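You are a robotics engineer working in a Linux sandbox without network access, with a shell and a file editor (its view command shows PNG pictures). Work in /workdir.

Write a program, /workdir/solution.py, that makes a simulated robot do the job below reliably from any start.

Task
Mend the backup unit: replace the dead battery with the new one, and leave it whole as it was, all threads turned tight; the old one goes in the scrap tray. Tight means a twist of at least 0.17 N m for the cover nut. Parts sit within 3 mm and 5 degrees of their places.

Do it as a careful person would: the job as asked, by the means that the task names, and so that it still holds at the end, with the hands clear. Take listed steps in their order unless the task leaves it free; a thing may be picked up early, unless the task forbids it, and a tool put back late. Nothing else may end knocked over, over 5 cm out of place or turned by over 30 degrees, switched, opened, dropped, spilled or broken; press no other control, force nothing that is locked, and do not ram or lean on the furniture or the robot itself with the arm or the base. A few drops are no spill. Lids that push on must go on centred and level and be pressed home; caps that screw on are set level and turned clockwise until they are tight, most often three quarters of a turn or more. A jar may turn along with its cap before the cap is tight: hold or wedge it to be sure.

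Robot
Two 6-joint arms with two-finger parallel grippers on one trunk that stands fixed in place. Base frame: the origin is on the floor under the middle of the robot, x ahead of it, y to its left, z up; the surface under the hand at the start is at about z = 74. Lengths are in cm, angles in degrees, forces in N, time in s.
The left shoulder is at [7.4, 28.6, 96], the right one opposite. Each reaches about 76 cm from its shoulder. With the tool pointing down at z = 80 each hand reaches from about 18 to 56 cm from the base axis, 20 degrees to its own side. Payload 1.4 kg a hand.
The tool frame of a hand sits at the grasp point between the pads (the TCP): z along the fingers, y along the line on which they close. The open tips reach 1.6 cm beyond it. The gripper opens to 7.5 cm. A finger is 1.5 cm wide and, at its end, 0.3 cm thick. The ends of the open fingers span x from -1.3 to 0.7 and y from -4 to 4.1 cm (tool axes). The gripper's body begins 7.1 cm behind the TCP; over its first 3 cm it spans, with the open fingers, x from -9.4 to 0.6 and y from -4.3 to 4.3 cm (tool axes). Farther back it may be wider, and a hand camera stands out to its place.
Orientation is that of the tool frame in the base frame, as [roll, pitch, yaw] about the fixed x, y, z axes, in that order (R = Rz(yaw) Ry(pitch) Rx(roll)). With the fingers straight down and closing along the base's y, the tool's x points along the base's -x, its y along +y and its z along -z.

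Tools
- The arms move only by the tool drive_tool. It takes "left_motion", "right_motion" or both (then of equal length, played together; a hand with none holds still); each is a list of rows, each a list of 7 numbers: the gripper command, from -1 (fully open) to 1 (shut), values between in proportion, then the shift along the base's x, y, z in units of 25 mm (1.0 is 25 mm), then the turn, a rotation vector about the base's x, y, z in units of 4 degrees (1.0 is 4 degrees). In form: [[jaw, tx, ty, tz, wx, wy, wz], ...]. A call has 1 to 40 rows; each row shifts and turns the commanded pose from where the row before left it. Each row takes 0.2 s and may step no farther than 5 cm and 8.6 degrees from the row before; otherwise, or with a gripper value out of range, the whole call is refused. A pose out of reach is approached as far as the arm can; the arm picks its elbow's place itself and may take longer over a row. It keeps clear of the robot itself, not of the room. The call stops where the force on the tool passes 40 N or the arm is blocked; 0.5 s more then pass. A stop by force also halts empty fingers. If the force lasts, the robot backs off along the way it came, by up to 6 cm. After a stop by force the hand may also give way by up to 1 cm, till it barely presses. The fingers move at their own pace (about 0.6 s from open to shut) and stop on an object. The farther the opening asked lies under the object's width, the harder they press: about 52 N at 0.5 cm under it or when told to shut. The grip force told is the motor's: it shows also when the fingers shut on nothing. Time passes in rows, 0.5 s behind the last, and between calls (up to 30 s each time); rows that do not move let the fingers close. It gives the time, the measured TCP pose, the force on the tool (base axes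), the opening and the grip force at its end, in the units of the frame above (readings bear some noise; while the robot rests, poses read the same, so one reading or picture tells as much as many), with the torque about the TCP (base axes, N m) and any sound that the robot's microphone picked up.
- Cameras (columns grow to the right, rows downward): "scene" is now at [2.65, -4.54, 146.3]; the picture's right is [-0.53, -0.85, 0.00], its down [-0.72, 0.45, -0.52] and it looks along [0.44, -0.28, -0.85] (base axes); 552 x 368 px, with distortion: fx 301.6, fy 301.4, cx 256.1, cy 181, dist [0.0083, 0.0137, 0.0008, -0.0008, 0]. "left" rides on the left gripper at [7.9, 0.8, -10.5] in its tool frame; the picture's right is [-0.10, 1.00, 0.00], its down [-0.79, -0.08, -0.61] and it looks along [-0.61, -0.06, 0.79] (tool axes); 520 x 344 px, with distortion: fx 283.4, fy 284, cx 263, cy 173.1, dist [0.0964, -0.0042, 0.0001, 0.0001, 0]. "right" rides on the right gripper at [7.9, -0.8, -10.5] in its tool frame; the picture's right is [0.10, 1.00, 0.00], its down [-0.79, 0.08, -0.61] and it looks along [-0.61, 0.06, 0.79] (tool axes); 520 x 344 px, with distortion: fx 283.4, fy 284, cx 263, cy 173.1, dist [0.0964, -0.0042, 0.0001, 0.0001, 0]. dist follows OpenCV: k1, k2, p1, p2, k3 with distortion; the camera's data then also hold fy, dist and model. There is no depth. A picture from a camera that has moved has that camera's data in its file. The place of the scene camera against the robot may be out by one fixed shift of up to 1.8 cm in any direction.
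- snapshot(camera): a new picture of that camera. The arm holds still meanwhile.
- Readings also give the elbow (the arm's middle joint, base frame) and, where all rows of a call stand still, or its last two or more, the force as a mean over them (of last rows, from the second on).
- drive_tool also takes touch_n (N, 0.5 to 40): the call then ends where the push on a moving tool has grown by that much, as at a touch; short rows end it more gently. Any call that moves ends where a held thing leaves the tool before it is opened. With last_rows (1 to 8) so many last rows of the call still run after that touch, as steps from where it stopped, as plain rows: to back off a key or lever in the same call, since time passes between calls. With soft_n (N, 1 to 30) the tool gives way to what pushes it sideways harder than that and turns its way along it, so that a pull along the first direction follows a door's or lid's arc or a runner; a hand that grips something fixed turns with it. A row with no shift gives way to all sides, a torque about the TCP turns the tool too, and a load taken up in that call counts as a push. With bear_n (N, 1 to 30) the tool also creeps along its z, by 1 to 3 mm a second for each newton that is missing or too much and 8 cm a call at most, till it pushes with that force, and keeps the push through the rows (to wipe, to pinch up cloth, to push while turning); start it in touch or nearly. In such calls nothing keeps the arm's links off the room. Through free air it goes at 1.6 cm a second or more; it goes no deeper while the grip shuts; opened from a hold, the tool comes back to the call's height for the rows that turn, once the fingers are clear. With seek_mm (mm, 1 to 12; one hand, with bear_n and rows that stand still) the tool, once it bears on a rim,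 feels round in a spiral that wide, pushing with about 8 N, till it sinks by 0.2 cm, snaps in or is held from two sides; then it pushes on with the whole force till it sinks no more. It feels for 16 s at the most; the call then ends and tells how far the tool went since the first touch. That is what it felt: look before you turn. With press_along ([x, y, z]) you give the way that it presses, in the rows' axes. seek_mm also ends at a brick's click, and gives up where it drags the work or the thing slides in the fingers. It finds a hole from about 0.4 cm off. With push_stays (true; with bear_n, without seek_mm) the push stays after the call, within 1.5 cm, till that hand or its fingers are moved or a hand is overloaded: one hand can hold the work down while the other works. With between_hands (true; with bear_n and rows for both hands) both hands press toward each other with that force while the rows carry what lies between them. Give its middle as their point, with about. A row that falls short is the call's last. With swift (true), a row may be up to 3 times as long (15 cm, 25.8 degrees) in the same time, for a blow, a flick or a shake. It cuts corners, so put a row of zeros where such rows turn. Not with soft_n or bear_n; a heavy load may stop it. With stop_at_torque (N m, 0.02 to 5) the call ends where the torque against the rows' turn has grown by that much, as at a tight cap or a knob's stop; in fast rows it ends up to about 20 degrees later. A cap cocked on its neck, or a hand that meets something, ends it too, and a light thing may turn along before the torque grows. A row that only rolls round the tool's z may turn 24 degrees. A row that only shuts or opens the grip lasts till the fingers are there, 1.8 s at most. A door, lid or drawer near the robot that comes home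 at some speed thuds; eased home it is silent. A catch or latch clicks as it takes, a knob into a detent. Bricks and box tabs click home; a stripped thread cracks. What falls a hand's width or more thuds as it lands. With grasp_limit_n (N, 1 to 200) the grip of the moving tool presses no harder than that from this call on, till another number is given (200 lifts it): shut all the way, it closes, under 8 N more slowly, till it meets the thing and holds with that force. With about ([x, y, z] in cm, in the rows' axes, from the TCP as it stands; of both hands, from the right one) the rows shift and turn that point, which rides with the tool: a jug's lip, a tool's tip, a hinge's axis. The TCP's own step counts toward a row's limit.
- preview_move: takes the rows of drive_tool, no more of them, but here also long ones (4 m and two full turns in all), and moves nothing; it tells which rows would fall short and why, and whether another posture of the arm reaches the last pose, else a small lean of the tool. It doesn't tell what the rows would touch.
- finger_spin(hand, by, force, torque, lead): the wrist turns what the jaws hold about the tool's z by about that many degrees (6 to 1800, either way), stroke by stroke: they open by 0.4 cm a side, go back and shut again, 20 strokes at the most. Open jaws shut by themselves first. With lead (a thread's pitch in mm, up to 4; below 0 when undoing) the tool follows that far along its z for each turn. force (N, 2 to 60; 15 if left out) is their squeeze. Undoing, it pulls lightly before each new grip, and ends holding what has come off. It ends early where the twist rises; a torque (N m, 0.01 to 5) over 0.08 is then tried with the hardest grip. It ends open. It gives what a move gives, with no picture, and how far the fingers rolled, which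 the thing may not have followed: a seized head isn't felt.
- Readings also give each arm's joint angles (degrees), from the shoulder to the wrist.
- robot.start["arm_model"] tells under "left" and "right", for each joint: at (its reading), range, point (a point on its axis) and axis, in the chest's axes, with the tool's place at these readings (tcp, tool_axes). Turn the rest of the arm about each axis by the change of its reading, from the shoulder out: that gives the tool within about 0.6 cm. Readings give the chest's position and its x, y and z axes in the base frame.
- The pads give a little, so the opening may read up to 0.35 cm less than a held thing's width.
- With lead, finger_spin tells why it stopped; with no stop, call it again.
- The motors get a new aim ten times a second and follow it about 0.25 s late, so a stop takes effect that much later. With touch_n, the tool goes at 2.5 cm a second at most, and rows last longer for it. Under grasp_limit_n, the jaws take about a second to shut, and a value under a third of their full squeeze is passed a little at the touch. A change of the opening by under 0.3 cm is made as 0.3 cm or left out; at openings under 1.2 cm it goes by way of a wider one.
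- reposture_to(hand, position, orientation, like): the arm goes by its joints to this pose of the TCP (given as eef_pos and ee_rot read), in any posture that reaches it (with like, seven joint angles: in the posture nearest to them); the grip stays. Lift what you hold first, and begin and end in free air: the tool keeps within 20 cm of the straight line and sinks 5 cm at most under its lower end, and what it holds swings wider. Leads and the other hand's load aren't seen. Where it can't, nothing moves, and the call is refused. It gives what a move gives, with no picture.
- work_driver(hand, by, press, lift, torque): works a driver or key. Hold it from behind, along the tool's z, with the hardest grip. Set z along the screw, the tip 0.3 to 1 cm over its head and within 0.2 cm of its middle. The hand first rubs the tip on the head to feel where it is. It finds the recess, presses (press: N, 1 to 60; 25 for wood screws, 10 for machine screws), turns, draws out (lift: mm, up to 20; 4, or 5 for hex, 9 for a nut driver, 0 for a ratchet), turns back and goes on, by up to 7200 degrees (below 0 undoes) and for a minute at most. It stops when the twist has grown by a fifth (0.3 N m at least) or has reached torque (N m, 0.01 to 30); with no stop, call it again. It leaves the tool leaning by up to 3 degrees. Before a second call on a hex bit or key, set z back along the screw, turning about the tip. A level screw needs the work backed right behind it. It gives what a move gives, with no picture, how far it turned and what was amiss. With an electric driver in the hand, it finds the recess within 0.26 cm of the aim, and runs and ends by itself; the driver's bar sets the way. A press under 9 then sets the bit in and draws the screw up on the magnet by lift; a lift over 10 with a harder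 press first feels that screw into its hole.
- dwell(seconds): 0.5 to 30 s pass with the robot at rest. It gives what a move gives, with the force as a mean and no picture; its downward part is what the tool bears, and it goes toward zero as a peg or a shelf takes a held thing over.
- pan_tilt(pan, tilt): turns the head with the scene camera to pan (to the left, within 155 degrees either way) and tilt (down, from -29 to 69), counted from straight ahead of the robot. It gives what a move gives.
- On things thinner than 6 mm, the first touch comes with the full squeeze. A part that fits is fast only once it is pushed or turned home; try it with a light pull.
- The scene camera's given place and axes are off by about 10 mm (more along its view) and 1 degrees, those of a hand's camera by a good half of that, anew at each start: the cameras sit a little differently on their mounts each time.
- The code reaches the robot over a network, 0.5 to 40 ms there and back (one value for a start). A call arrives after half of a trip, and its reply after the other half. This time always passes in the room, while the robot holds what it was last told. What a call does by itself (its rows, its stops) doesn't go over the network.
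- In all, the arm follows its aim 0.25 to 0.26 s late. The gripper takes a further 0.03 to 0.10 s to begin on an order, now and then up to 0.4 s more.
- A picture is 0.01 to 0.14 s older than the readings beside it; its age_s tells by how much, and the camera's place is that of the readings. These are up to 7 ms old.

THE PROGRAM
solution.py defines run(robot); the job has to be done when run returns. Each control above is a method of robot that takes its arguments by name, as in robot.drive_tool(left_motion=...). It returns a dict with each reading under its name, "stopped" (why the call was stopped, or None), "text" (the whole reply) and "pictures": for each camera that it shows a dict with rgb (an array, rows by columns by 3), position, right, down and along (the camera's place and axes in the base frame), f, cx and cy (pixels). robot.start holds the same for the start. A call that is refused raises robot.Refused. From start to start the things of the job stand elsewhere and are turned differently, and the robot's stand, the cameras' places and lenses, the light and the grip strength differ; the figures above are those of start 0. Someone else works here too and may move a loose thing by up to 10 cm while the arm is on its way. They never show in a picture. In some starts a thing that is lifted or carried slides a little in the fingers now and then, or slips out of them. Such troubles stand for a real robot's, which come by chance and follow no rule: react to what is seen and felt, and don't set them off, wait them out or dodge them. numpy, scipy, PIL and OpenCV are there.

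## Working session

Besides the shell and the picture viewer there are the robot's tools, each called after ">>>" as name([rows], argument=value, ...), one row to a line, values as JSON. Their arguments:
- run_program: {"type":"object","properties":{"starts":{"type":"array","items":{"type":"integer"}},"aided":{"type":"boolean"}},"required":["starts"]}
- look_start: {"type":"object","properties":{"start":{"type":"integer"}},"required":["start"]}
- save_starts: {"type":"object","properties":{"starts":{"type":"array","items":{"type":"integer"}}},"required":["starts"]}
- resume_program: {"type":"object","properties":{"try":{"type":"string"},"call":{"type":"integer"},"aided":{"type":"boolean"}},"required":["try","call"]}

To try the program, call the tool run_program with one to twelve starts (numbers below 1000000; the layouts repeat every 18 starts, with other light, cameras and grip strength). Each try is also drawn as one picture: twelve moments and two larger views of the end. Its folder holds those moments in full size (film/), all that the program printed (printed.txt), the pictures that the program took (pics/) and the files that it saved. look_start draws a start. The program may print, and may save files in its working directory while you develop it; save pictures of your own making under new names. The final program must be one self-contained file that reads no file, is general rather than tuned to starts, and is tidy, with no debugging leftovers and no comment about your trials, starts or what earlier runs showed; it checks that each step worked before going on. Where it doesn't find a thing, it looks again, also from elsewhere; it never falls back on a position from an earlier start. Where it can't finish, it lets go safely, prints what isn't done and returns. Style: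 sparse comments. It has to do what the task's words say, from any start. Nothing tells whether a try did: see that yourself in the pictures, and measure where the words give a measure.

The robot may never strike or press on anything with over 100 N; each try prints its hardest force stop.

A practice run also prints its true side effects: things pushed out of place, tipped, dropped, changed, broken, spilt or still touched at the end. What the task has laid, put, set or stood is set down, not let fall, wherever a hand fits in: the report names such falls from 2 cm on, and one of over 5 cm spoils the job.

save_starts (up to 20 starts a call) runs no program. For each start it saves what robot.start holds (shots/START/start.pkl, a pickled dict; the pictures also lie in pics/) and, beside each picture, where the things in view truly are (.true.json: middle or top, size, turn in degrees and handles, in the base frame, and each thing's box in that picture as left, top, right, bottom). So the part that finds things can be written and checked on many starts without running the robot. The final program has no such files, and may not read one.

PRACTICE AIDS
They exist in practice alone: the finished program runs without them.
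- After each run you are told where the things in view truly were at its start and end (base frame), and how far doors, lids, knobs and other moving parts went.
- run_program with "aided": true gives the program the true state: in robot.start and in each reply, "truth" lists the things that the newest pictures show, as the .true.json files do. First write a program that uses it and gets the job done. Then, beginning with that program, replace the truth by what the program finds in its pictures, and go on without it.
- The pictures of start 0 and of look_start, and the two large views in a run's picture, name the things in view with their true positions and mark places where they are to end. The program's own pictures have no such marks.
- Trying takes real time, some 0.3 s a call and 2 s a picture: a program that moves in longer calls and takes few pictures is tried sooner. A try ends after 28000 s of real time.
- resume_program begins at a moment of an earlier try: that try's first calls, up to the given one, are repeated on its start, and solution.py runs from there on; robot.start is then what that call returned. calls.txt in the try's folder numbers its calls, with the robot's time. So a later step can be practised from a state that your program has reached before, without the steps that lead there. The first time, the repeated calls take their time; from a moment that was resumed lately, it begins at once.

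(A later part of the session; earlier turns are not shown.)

```bash
cd /workdir; ls; wc -l src/*; cat build.py; cat src/a_geometry.py src/c_vision.py
```

```text
build.py
dev
pics
runs
shots
solution.py
src
start0
tmp
  214 src/a_geometry.py
  379 src/c_vision.py
  151 src/d_parts.py
   98 src/e_ground.py
  208 src/f_arm.py
  235 src/g_plan.py
  279 src/h_bench.py
  415 src/i_job.py
 1979 total
import glob,sys
final='final' in sys.argv
files=sorted(glob.glob('/workdir/src/[a-y]_*.py'))+[a for a in sys.argv[1:] if a.endswith('.py')]
text=''.join(open(f).read() for f in files)
if final: text=''.join(l for l in text.splitlines(True) if not l.rstrip().endswith('#DEV'))
text=text.rstrip()+'\n'
compile(text,'solution.py','exec')
open('/workdir/dev/sol.py','w').write(text)
if 'lib' not in sys.argv: open('/workdir/solution.py','w').write(text)
print(len(text.splitlines()),'lines')
"""Replaces the dead battery of the backup unit. Lengths in cm, angles in degrees, forces in N."""
import contextlib
import copy
import itertools

import cv2
import numpy as np
from scipy.optimize import least_squares
from scipy.spatial.transform import Rotation
import sys; sys.path.insert(0, '/workdir/dev'); from hooks import *  #DEV

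TABLE = 74.0
UP = np.array([0.0, 0.0, 1.0])
FLIP = np.diag([-1.0, 1.0, -1.0])


class Trouble(Exception):
    """A step did not work."""


class Elsewhere(Trouble):
    """A thing is not where it was thought to be."""

    def __init__(self, thing):
        super().__init__(f'the {thing.name} is not where it was')
        self.thing = thing


# ---------------------------------------------------------------- geometry

def rot(vector):
    return Rotation.from_rotvec(vector, degrees=True).as_matrix()


def rotvec(R):
    return Rotation.from_matrix(R).as_rotvec(degrees=True)


def about(axis, angle):
    angle = np.radians(angle)
    i, j = (axis + 1) % 3, (axis + 2) % 3
    R = np.zeros(np.shape(angle) + (3, 3))
    R[..., axis, axis] = 1
    R[..., i, i] = R[..., j, j] = np.cos(angle)
    R[..., j, i] = np.sin(angle)
    R[..., i, j] = -np.sin(angle)
    return R


def rx(angle):
    return about(0, angle)


def ry(angle):
    return about(1, angle)


def rz(angle):
    return about(2, angle)


def down(yaw, lean=0.0):
    """Tool axes with the fingers down, leaning towards the direction yaw."""
    return rz(yaw) @ ry(-np.asarray(lean)) @ FLIP


def pose(R=np.eye(3), p=(0, 0, 0)):
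    T = np.zeros(np.broadcast_shapes(np.shape(R)[:-2], np.shape(p)[:-1]) + (4, 4))
    T[..., :3, :3] = R
    T[..., :3, 3] = p
    T[..., 3, 3] = 1
    return T


def standing(x, y, yaw, z=TABLE):
    return pose(rz(yaw), np.stack(np.broadcast_arrays(x, y, z), -1))


def raised(T, height):
    return pose(p=height * UP) @ T


def inv(T):
    R = np.swapaxes(T[..., :3, :3], -1, -2)
    return pose(R, -(R @ T[..., :3, 3:])[..., 0])


def apply(T, points):
    points = np.asarray(points, float)
    shift = T[..., None, :3, 3] if points.ndim > 1 else T[..., :3, 3]
    return points @ np.swapaxes(T[..., :3, :3], -1, -2) + shift


def norm(v):
    return np.linalg.norm(v, axis=-1)


def unit(v):
    return v / np.maximum(norm(v), 1e-9)[..., None]


def bearing(v):
    return np.degrees(np.arctan2(v[..., 1], v[..., 0]))


def yaw_of(T):
    return bearing(T[..., :2, 0])


def levelled(T):
    return standing(T[0, 3], T[1, 3], yaw_of(T))


def gap(A, B):
    return np.r_[B[:3, 3] - A[:3, 3], rotvec(B[:3, :3] @ A[:3, :3].T)]


def twist(x):
    return pose(rot(x[..., 3:6]), x[..., :3])


def untwist(T):
    return gap(np.eye(4), T)


def shifted(T, d):
    """The pose that lies the gap d from T."""
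    return pose(rot(d[..., 3:]) @ T[:3, :3], T[:3, 3] + d[..., :3])


def between(A, B, step, turn):
    d = gap(A, B)
    n = int(max(norm(d[:3]) / step, norm(d[3:]) / turn)) + 1
    return shifted(A, np.arange(1, n + 1)[:, None] / n * d)


def combos(*axes):
    return [a.ravel() for a in np.meshgrid(*axes, indexing='ij')]


# ---------------------------------------------------------------- kinematics

LIMITS = np.array([[-148, 173], [-88, 118], [22, 175], [-87, 87], [2, 178], [-118, 118]], float)
UPPER_ARM, FOREARM, WRIST_LINK = 26.4, np.array([24.5, 0, 6]), 7.4
WRIST_TO_TCP = np.array([4.4, 0, 16.63])


def shoulder(side):
    return np.array([6.0, 30.0 * side, 96.0])


def fk(side, q):
    q = np.moveaxis(np.asarray(q), -1, 0)
    R = rz(-side * q[0])
    p = shoulder(side) + R @ [2, 0, 0]
    for angle, link in ((q[1], UPPER_ARM * UP), (q[2] - 90, FOREARM), (q[3] - 90, -WRIST_LINK * UP)):
        R = R @ ry(angle)
        p = p + R @ link
    R = R @ rx(side * (q[4] - 90)) @ rz(side * q[5]) @ FLIP
    return pose(R, p + R @ WRIST_TO_TCP)


def ik(side, T):
    """Joint angles for tool poses; the elbow comes out overstretched where they are out of reach."""
    x, y, z = np.moveaxis(T[..., :3, 3] - T[..., :3, :3] @ WRIST_TO_TCP - shoulder(side), -1, 0)
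    heading = np.arctan2(y, x)
    M = rz(-np.degrees(heading)) @ T[..., :3, :3] @ FLIP
    pitch = np.arctan2(M[..., 0, 2], M[..., 2, 2])
    r = np.hypot(x, y) - 2 + WRIST_LINK * np.sin(pitch)
    z = z + WRIST_LINK * np.cos(pitch)
    a, b = UPPER_ARM, norm(FOREARM)
    c = (r * r + z * z - a * a - b * b) / (2 * a * b)
    bend = np.arccos(np.clip(c, -1, 1))
    q2 = np.arctan2(r, z) - np.arctan2(b * np.sin(bend), a + b * np.cos(bend))
    q3 = bend + np.arctan2(FOREARM[2], FOREARM[0]) - np.maximum(c - 1, 0)
    q5 = np.pi / 2 - side * np.arcsin(np.clip(M[..., 1, 2], -1, 1))
    q6 = side * np.arctan2(M[..., 1, 0], M[..., 1, 1])
    return np.degrees(np.stack([-side * heading, q2, q3, pitch + np.pi - q2 - q3, q5, q6], -1))


def slack(q):
    return np.minimum(q - LIMITS[:, 0], LIMITS[:, 1] - q).min(-1)


def jacobian(side, q, point=(0, 0, 0)):
    T = fk(side, np.vstack([q, q + 1e-3 * np.eye(6)])) @ pose(p=point)
    return 1e3 * np.array([gap(T[0], U) for U in T[1:]]).T


def rising(side, q):
    """Joint angles that take the tool straight up from q, 2 cm at a time, with the wrist kept still."""
    path = [q]
    for _ in range(13):
        J = jacobian(side, path[-1])[:3, :3]
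        step = np.linalg.solve(J.T @ J + 0.002 * np.eye(3), 2 * J[2])
        path.append(np.clip(path[-1] + [*step, 0, 0, 0], LIMITS[:, 0] + 2, LIMITS[:, 1] - 2))


def eased(rows):
    """Fractions of a way that takes so many rows at full speed, starting and ending gently."""
    k = np.arange(1, int(rows) + 4)
    speed = np.minimum(k, k[::-1]).clip(0, 3)
    return np.cumsum(speed) / speed.sum()


def paced(side, corners):
    """Rows along a chain of joint angles."""
    corners = np.array(corners)
    rows = np.maximum(np.abs(np.diff(corners, axis=0)).max(1) / 7, norm(np.diff(fk(side, corners)[:, :3, 3], axis=0)) / 3.5)
    at = np.r_[0, np.cumsum(rows)]
    return np.transpose([np.interp(at[-1] * eased(at[-1]), at, q) for q in corners.T])


# ---------------------------------------------------------------- shapes and their outlines

class Shape:
    """Coloured boxes and upright cylinders, with sample points along their edges."""

    def __init__(self, origin=(0, 0, 0), step=0.3):
        self.origin, self.step = np.array(origin, float), step
        self.boxes, self.cylinders = np.zeros((0, 9), 'f4'), np.zeros((0, 8), 'f4')
        self.edges = np.zeros((0, 11))  # point, direction, outward, rounding, weight

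    def _edge(self, a, b, outward, rounding, weight, step):
        n = max(1, round(norm(b - a) / (step or self.step)))
        rows = [[*(a + u * (b - a)), *unit(b - a), *outward, rounding, weight] for u in (np.arange(n) + 0.5) / n]
        self.edges = np.vstack([self.edges, rows])

    def box(self, x, y, z, colour, rounding=0.0, weight=1.0, step=None):
        low, high = np.sort([x, y, z]).T - self.origin
        self.boxes = np.vstack([self.boxes, [*low, *high, *colour]]).astype('f4')
        thin = high - low < 0.05
        for k, si, sj in itertools.product(range(3), (-1, 1), (-1, 1)):
            i, j = (k + 1) % 3, (k + 2) % 3
            if not weight or thin[k] or (thin[i] and si < 0) or (thin[j] and sj < 0):
                continue
            outward = np.zeros(3)
            outward[i], outward[j] = si, sj
            a = (low + high) / 2 + outward * ((high - low) / 2 - rounding)
            b = a.copy()
            a[k], b[k] = low[k] + rounding, high[k] - rounding
            self._edge(a, b, outward, rounding, weight, step)
        return self

    def cylinder(self, x, y, radius, z, colour, weight=1.0, step=None):
        low, high = np.array([[x, y, z[0]], [x, y, z[1]]]) - self.origin
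        self.cylinders = np.vstack([self.cylinders, [*low[:2], radius, low[2], high[2], *colour]]).astype('f4')
        if weight:
            tall = z[1] - z[0] > 0.05
            spokes = rz(np.linspace(0, 360, max(10, int(6.3 * radius / (step or self.step))), False))
            for centre in (low, high) if tall else (high,):
                rows = [[*(centre + radius * R[:, 0]), *R[:, 1], *R[:, 0], 0, weight] for R in spokes]
                self.edges = np.vstack([self.edges, rows])
            for a, b in ((low, high), (high, low)) if tall else ():
                self._edge(a, b, np.zeros(3), radius, weight, step)
        return self

    def plus(self, other, shift):
        both = Shape()
        both.boxes = np.vstack([self.boxes, other.boxes + [*shift, *shift, 0, 0, 0]]).astype('f4')
        both.cylinders = np.vstack([self.cylinders,
                                    other.cylinders + [*shift[:2], 0, shift[2], shift[2], 0, 0, 0]]).astype('f4')
        both.edges = np.vstack([self.edges, other.edges + [*shift, *np.zeros(8)]])
        return both

    def blocks(self):
        """The eight corners of a box round each piece."""
        bounds = [b[:6].reshape(2, 3).T for b in self.boxes]
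        bounds += [[(x - r, x + r), (y - r, y + r), (z0, z1)] for x, y, r, z0, z1 in self.cylinders[:, :5]]
        return np.array([list(itertools.product(*b)) for b in bounds], float)

    def cast(self, eye, rays):
        """Depth, colour and face number of what each ray meets first."""
        rays, eye = np.where(np.abs(rays) < 1e-7, 1e-7, rays).astype('f4'), eye.astype('f4')
        B, C = self.boxes, self.cylinders
        ends = [((B[:, i] - eye[i]) / rays[:, i, None], (B[:, 3 + i] - eye[i]) / rays[:, i, None]) for i in range(3)]
        near = np.array([np.minimum(*e) for e in ends])
        box_in, box_out = near.max(0), np.min([np.maximum(*e) for e in ends], 0)
        dx, dy = eye[0] - C[:, 0], eye[1] - C[:, 1]
        a, b = (rays[:, :2] ** 2).sum(1)[:, None], rays[:, :1] * dx + rays[:, 1:2] * dy
        root = np.sqrt(np.maximum(b * b - a * (dx * dx + dy * dy - C[:, 2] ** 2), 0))
        z0, z1 = (C[:, 3] - eye[2]) / rays[:, 2:], (C[:, 4] - eye[2]) / rays[:, 2:]
        wall, cap = (-b - root) / a, np.minimum(z0, z1)
        enter = np.hstack([box_in, np.maximum(wall, cap)])
        leave = np.hstack([box_out, np.minimum((root - b) / a, np.maximum(z0, z1))])
        enter[(enter >= leave) | (enter < 0)] = np.inf
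        rows, first = np.arange(len(rays)), enter.argmin(1)
        depth = enter[rows, first]
        axis = np.hstack([(near[1] == box_in) + 2 * (near[2] == box_in), 2 * (cap > wall)])[rows, first].clip(0, 2)
        colour = np.vstack([B[:, 6:], C[:, 5:]])[first] * np.where(axis == 2, 1, 0.7)[:, None]
        colour[np.isinf(depth)] = np.nan
        return depth, colour, np.where(np.isinf(depth), -1, 3 * first + axis)


def cast(scene, rays):
    """Casts rays from the origin on a list of (shape, pose); faces of the first shape are under 3000."""
    depth, colour, face = np.full(len(rays), 1e4), np.full((len(rays), 3), np.nan), np.full(len(rays), -1)
    for i, (shape, T) in enumerate(scene):
        d, c, f = shape.cast(inv(T)[:3, 3], rays @ T[:3, :3])
        m = d < depth
        depth[m], colour[m], face[m] = d[m], c[m], f[m] + 3000 * i
    return depth, colour, face


def sample(image, uv):
    uv = uv.astype('f4')
    return cv2.remap(image, uv[..., 0], uv[..., 1], cv2.INTER_LINEAR, borderMode=cv2.BORDER_REPLICATE)


class Outline:
    """Edge points of a shape, with their direction, outward normal and the colour step across them."""

    def __init__(self, points, along, outward, step, weight):
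        self.points, self.along, self.outward, self.step, self.weight = points, along, outward, step, weight
        self.known = np.abs(step).sum(1) > 0


class Match:
    def __init__(self, T, fit, count):
        self.T, self.fit, self.count = T, fit, count


class View:
    """A picture and the pose of its camera. Public methods take poses in the base frame."""

    def __init__(self, picture):
        self.picture = picture
        self.camera = pose(np.array([picture['right'], picture['down'], picture['along']]).T, picture['position'])
        rgb = picture['rgb'].astype('f4')
        self.smooth, self.log = cv2.GaussianBlur(rgb, (0, 0), 0.7), np.log(rgb + 15)
        self.hidden = np.zeros(rgb.shape[:2], bool)

    def project(self, P):
        p = self.picture
        z = np.maximum(P[..., 2], 1e-3)
        x, y = np.clip(P[..., 0] / z, -2, 2), np.clip(P[..., 1] / z, -2, 2)
        k1, k2, p1, p2, k3 = p['dist']
        r = np.minimum(x * x + y * y, 4)
        g = 1 + r * (k1 + r * (k2 + r * k3))
        return np.stack([(x * g + 2 * p1 * x * y + p2 * (r + 2 * x * x)) * p['f'] + p['cx'],
                         (y * g + p1 * (r + 2 * y * y) + 2 * p2 * x * y) * p['fy'] + p['cy']], -1)

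    def shows(self, uv):
        rows, columns = self.hidden.shape
        u, v = np.moveaxis(np.round(uv).astype(int), -1, 0)
        inside = (u > 3) & (u < columns - 4) & (v > 3) & (v < rows - 4)
        return inside & ~self.hidden[v.clip(0, rows - 1), u.clip(0, columns - 1)]

    def _outline(self, scene, frame):
        shape, T = scene[0]
        E, R = shape.edges, T[:3, :3]
        P, along, outward = apply(T, E[:, :3]), E[:, 3:6] @ R.T, E[:, 6:9] @ R.T
        N = unit(np.cross(P, along))
        facing = (N * outward).sum(1)
        N[facing < 0] *= -1
        corner, rim = np.abs(E[:, 6:9]).sum(1) > 1.9, np.abs(facing) >= 0.999
        P = P + np.where((corner & ~rim)[:, None], unit(outward), N) * E[:, 9:10]
        seen = (P[:, 2] > 2) & self.shows(self.project(P)) & (np.abs((unit(P) * along).sum(1)) < 0.97)
        P, N, E, blunt = P[seen], N[seen], E[seen], (corner & rim)[seen]
        distance = norm(P)
        offset = N * (0.7 * distance / self.picture['f'] + 0.45 * E[:, 9] * blunt)[:, None]
        (d0, c0, f0), (d1, c1, f1) = cast(scene, unit(P - offset)), cast(scene, unit(P + offset))
        room = 0.25 + E[:, 9] + 0.008 * distance
        own = np.where(d0 < d1, f0, f1) < 3000
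        keep = (f0 != f1) & (np.abs(np.minimum(d0, d1) - distance) < room)
        keep &= own | (np.abs(np.maximum(d0, d1) - distance) < room)
        keep &= (f0 % 3 != f1 % 3) | (np.abs(d0 - d1) > 0.3) | (c0 != c1).any(1)
        step = c1 - c0
        for inner, outer, sign in ((c0, c1, 1), (c1, c0, -1)):
            hue, open_air = inner - inner.mean(1, keepdims=True), np.isnan(outer[:, 0])
            step[open_air & (inner.max(1) < 90)] = 60 * sign
            vivid = open_air & (hue.max(1) > 40)
            step[vivid] = -sign * hue[vivid]
        step = np.nan_to_num(step)
        faint = norm(step) < 25
        step[faint] = 0
        weight = E[:, 10] * np.where(faint, 0.4, 1)
        along, R = E[keep, 3:6] @ R.T, frame[:3, :3]
        return Outline(apply(inv(frame), P[keep]), along @ R, N[keep] @ R, unit(step[keep]), weight[keep])

    def _normals(self, outline, T):
        uv = self.project(apply(T, outline.points))
        t = unit(self.project(apply(T, outline.points + 0.02 * outline.along)) - uv)
        n = np.c_[-t[:, 1], t[:, 0]]
        out = self.project(apply(T, outline.points + 0.02 * outline.outward)) - uv
        return uv, n * np.sign((out * n).sum(1))[:, None]

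    def _edges(self, outline, T, reach):
        """The picture's edge next to each outline point, its normal and how sure it is."""
        uv, n = self._normals(outline, T)
        s = np.arange(-reach - 0.5, reach + 0.75, 0.5)
        across = uv[:, None] + s[None, :, None] * n[:, None]
        values = sum(sample(self.smooth, across + k * (n[:, None, ::-1] * [1, -1])) for k in (-1, 0, 1)) / 3
        g, s = values[:, 2:] - values[:, :-2], s[1:-1]
        g = np.where(outline.known[:, None], (g * outline.step[:, None]).sum(2), norm(g))
        peak = np.pad((g[:, 1:-1] >= g[:, :-2]) & (g[:, 1:-1] > g[:, 2:]), ((0, 0), (1, 1)))
        score = peak * np.sqrt(np.maximum(g, 0)) * np.exp(-(s / reach) ** 2)
        rows, j = np.arange(len(g)), score.argmax(1).clip(1, len(s) - 2)
        a, b, c = g[rows, j - 1], g[rows, j], g[rows, j + 1]
        at = s[j] + 0.5 * np.clip((a - c) / np.minimum(2 * (a - 2 * b + c), -1e-6), -1, 1)
        return uv + at[:, None] * n, n, outline.weight * (score.max(1) > 0) * np.clip((b - 2) / 10, 0, 1)

    def _gradients(self, outline, T, n):
        """How far each outline point moves along n in the picture for a small twist of T."""
        P = apply(T, outline.points)
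        uv = self.project(P)
        G = np.stack([((self.project(P + 1e-3 * e) - uv) * n).sum(1) * 1e3 for e in T[:3, :3].T], 1)
        return uv, np.c_[G, np.radians(np.cross(outline.points, G))]

    def _scores(self, outline, Ts, width):
        """How well each of the poses Ts puts the outline on colour steps of the expected kind."""
        image = cv2.GaussianBlur(np.sqrt(self.smooth + 10), (0, 0), width / 2)
        k = np.linspace(0, len(outline.points) - 1, min(160, len(outline.points))).astype(int)
        n, uv = self._normals(outline, Ts[0])[1][k], self.project(apply(Ts, outline.points[k]))
        step = sample(image, uv + width * n) - sample(image, uv - width * n)
        g = np.where(outline.known[k], (step * outline.step[k]).sum(2), 0.5 * norm(step))
        return (np.tanh(g / 2.5) * self.shows(uv)) @ outline.weight[k] / outline.weight[k].sum()

    def _anneal(self, outline_at, prior, spread):
        """Promising poses round the prior, drawn at random and judged in ever sharper pictures."""
        random = np.random.default_rng(0)
        X = np.vstack([np.zeros(6), 1.3 * spread * random.normal(size=(1500, 6))])
        outline = outline_at(prior)
        if len(outline.points) < 8:
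            return []
        J = self._gradients(outline, prior, self._normals(outline, prior)[1])[1] * spread
        H, found = J.T @ J / len(J), []
        for width in np.geomspace(np.clip(np.sqrt(np.trace(H)) / 3, 2.5, 11), 1.2, 6):
            score = self._scores(outline, prior @ twist(X), width) - 0.003 * ((X / spread) ** 2).sum(1)
            X = X[np.argsort(-score)[:25]]
            found.append(prior @ twist(X[0]))
            outline = max(outline_at(found[-1]), outline, key=lambda o: len(o.points) >= 8)
            scatter = np.linalg.inv(H / (0.45 * width) ** 2 + 4 * np.eye(6))
            X = np.vstack([X, np.repeat(X, 24, 0) + spread * random.multivariate_normal(np.zeros(6), scatter, 600)])
        return found[1::2]

    def _refine(self, outline_at, T, prior, spread, reaches):
        W = np.diag(1 / np.array([*spread, 0.2]) ** 2)
        for i, reach in enumerate(reaches):
            if i in (0, len(reaches) - 2):
                outline = outline_at(T)
            if len(outline.points) < 8:
                return Match(T, 0, 0)
            at, n, sure = self._edges(outline, T, reach)
            dark, bleed = np.sign(outline.step.sum(1)), 0
            for _ in range(3):
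                uv, J = self._gradients(outline, T, n)
                J, r = np.c_[J, dark], ((at - uv) * n).sum(1)
                w = sure / (1 + ((r - bleed * dark) / (0.25 * reach)) ** 2) ** 2
                x = np.linalg.solve(J.T @ (J * w[:, None]) + W, J.T @ (w * r) - W @ [*untwist(inv(prior) @ T), 0])
                T, bleed = T @ twist(x), x[6]
        match = Match(T, sure @ (np.abs(r - bleed * dark) < 1) / outline.weight.sum(), len(r))
        match.marks, match.r, match.sure = (uv, w > .3 * outline.weight), r - bleed * dark, sure  #DEV
        return match

    def track(self, shape, T, spread, others=(), frame=None):
        """Fits the shape's pose near T. The spread is that of shifts and turns in the frame."""
        to_camera, spread = inv(self.camera), np.array(spread, float)
        frame = T if frame is None else frame
        prior, inner = to_camera @ frame, inv(frame) @ T
        others = [(s, to_camera @ U) for s, U in others]

        def outline_at(U):
            return self._outline([(shape, U @ inner)] + others, U)

        def merit(match):
            return match.fit * min(1, match.count / 40) - 0.004 * ((untwist(inv(prior) @ match.T) / spread) ** 2).sum()

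        starts = [prior, *self._anneal(outline_at, prior, spread)]
        match = max((self._refine(outline_at, start, prior, spread, (5, 3, 2, 2)) for start in starts), key=merit)
        match.T = self.camera @ match.T @ inner
        self.marks = getattr(self, 'marks', []) + [getattr(match, 'marks', ([], []))]  #DEV
        return match

    def flat(self, xs, ys, z):
        """The picture's log colours on a level grid, and where it has any."""
        x, y = np.meshgrid(xs, ys, indexing='ij')
        uv = self.project(apply(inv(self.camera), np.stack([x, y, 0 * x + z], -1)))
        return sample(self.log, uv), self.shows(uv)

    def likeness(self, shape, T, others=()):
        """How well the colours in the picture agree with those of the shape, 1 at best."""
        to_camera = inv(self.camera)
        P = apply(to_camera @ T, shape.blocks().reshape(-1, 3))
        P = P[:, :2] / np.maximum(P[:, 2:], 1)
        low, high = np.maximum(P.min(0), -1), np.minimum(P.max(0), 1)
        x, y = np.meshgrid(*np.linspace(low - 0.12 * (high - low), high + 0.12 * (high - low), 60).T)
        rays = unit(np.stack([x, y, 0 * x + 1], -1))
        _, colour, face = cast([(s, to_camera @ U) for s, U in [(shape, T), *others]], rays.reshape(-1, 3))
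        uv = self.project(rays)
        use = cv2.dilate(((face >= 0) & (face < 3000)).reshape(60, 60).astype('u1'), np.ones((9, 9))) > 0
        use &= self.shows(uv)
        if use.sum() < 200:
            return 0.0
        a, b = expected(colour).reshape(60, 60, 3)[use], sample(self.log, uv)[use]
        a, b = a - a.mean(0), b - b.mean(0)
        return 2 * (a * b).sum() / ((a * a).sum() + (b * b).sum() + 1e-6)

    def search(self, shape, centre, radius, rest=np.eye(4), yaws=range(0, 360, 8), avoid=(), others=()):
        """Looks for the shape lying on the table within radius of centre; gives pose and likeness."""
        corners = apply(rest, shape.blocks().reshape(-1, 3))
        half = 1.15 * norm(corners[:, :2]).max() + 0.5
        cell, top = max(half / 32, radius / 220), TABLE + np.percentile(corners[:, 2], 70)
        small, large = (np.arange(-n, n + 1) * cell for n in (int(half / cell), int((half + radius) / cell)))
        image, shown = self.flat(centre[0] + large, centre[1] + large, top)
        if shown.sum() < 50:
            return None, 0.0
        image = np.where(shown[..., None], image - np.median(image[shown], 0), 0).astype('f4')
        x, y = combos(small, small)
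        eye = self.camera[:3, 3]
        rays = unit(np.c_[x + centre[0], y + centre[1], 0 * x + top] - eye)
        best, best_yaw = -1, 0
        for yaw in yaws:
            colour = cast([(shape, pose(p=-eye) @ standing(*centre[:2], yaw) @ rest)], rays)[1]
            colour = colour.reshape(len(small), len(small), 3)
            use = cv2.dilate(np.isfinite(colour[..., 0]).astype('f4'), np.ones((7, 7)))
            a = cv2.GaussianBlur(expected(colour), (0, 0), 0.7)
            a = (a - a[use > 0].mean(0)) * use[..., None]
            sums = [cv2.matchTemplate(c, use, cv2.TM_CCORR) for c in (*cv2.split(image), (image ** 2).sum(2))]
            variance = sums[3] - sum(s * s for s in sums[:3]) / use.sum()
            score = 2 * cv2.matchTemplate(image, a, cv2.TM_CCORR) / (variance + (a * a).sum())
            best, best_yaw = np.maximum(best, score), np.where(score > best, yaw, best_yaw)
        found, offsets = [], (np.indices(best.shape).transpose(1, 2, 0) - len(best) // 2) * cell
        for place in avoid:
            best[norm(centre[:2] + offsets - place[:2]) < 2.5] = -1
        best[norm(offsets) > radius] = -1
        for _ in range(3):
            i, j = np.unravel_index(best.argmax(), best.shape)
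            place = centre[:2] + offsets[i, j]
            cv2.circle(best, (int(j), int(i)), len(small) // 3, -1, -1)
            for yaw in (best_yaw[i, j], best_yaw[i, j] + 180):
                match = self.track(shape, standing(*place, yaw) @ rest, (2 * cell, 2 * cell, 0.5, 1, 1, 5), others)
                found.append((match.T, self.likeness(shape, match.T, others) * min(1, 0.5 + match.fit)))
        return max(found, key=lambda f: f[1])

    def fit_fingers(self, width, given):
        """The tool's pose in the camera, from the outline of the fingers."""
        steps = np.arange(-1.75, 1.8, 0.25)
        Ts = np.concatenate([[given], given @ pose(p=np.transpose(combos(steps, steps, steps)))])
        start = Ts[self._scores(finger_outline(width, given), Ts, 4).argmax()]
        return self._refine(lambda T: finger_outline(width, T), start, given, (3, 3, 3, 1.2, 1.2, 1.2),
                            (10, 8, 6, 4, 3, 2, 2))

    def hide(self, solids):
        """Marks what lies behind these convex sets of points as not shown."""
        mask = np.zeros(self.hidden.shape, 'u1')
        for points in solids:
            uv = self.project(apply(inv(self.camera), points))
            cv2.fillConvexPoly(mask, cv2.convexHull(np.round(uv).astype('i4')), 1)
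        self.hidden |= mask > 0

    def filled(self, other):
        """This view with its hidden parts taken from another picture of the same camera."""
        view = View({**self.picture, 'rgb': np.where(self.hidden[..., None], other.picture['rgb'], self.picture['rgb'])})
        view.camera, view.hidden = self.camera, self.hidden & other.hidden
        return view

    def hide_fingers(self, width, mount):
        mask = np.zeros(self.hidden.shape, 'u1')
        patches = [[[0.6, -6.5, -6.25], [0.6, 0, -6.25], [0.6, 6.5, -6.25], [0, 5, -9.5], [0, -5, -9.5]]]
        for side in (-1, 1):
            v, y = finger(side, width), side * width / 2
            patches += [[*v, [-7, y, -6]], [*v[3:8], [0.6, y, -6.5]]]
        for patch in patches:
            cv2.fillPoly(mask, [np.round(self.project(apply(mount, patch))).astype('i4')], 1)
        self.hidden = cv2.dilate(mask, np.ones((7, 7), 'u1')) > 0


def expected(colour):
    return np.log(np.where(np.isnan(colour), [120, 140, 125], colour) + 15).astype('f4')


def finger(side, width):
    profile = np.array([[-5.72, 0.275, -4.22], [-1.755, 0.005, 0.15], [-0.49, 0.005, 1.56], [0.535, 0.015, 1.575],
                        [0.6, 0.265, 1.595], [0.61, 0.76, -1.165], [0.64, 2.325, -4.995], [0.7, 2.55, -6.4],
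                        [0.3, 2.6, -7.3], [-3, 2.6, -7.3]])
    return (profile + [0, width / 2, 0]) * [1, side, 1]


def finger_outline(width, mount):
    eye, rows = inv(mount)[:3, 3], []
    for side in (-1, 1):
        v = finger(side, width)
        for i, (n, a, b) in enumerate([(14, 0.25, 1), (12, 0, 1), (5, 0, 1), (2, 0, 1), (12, 0, 1), (18, 0, 0.85)]):
            if i >= 3 or eye[1] * side < width / 2 - 0.3:
                along = unit(v[i + 1] - v[i])
                for u in a + (b - a) * (np.arange(n) + 0.5) / n:
                    p = v[i] + u * (v[i + 1] - v[i])
                    rows.append([p, along, -side * unit(np.cross(p - eye, along)), unit(np.ones(3))])
    return Outline(*np.swapaxes(rows, 0, 1), np.ones(len(rows)))
```

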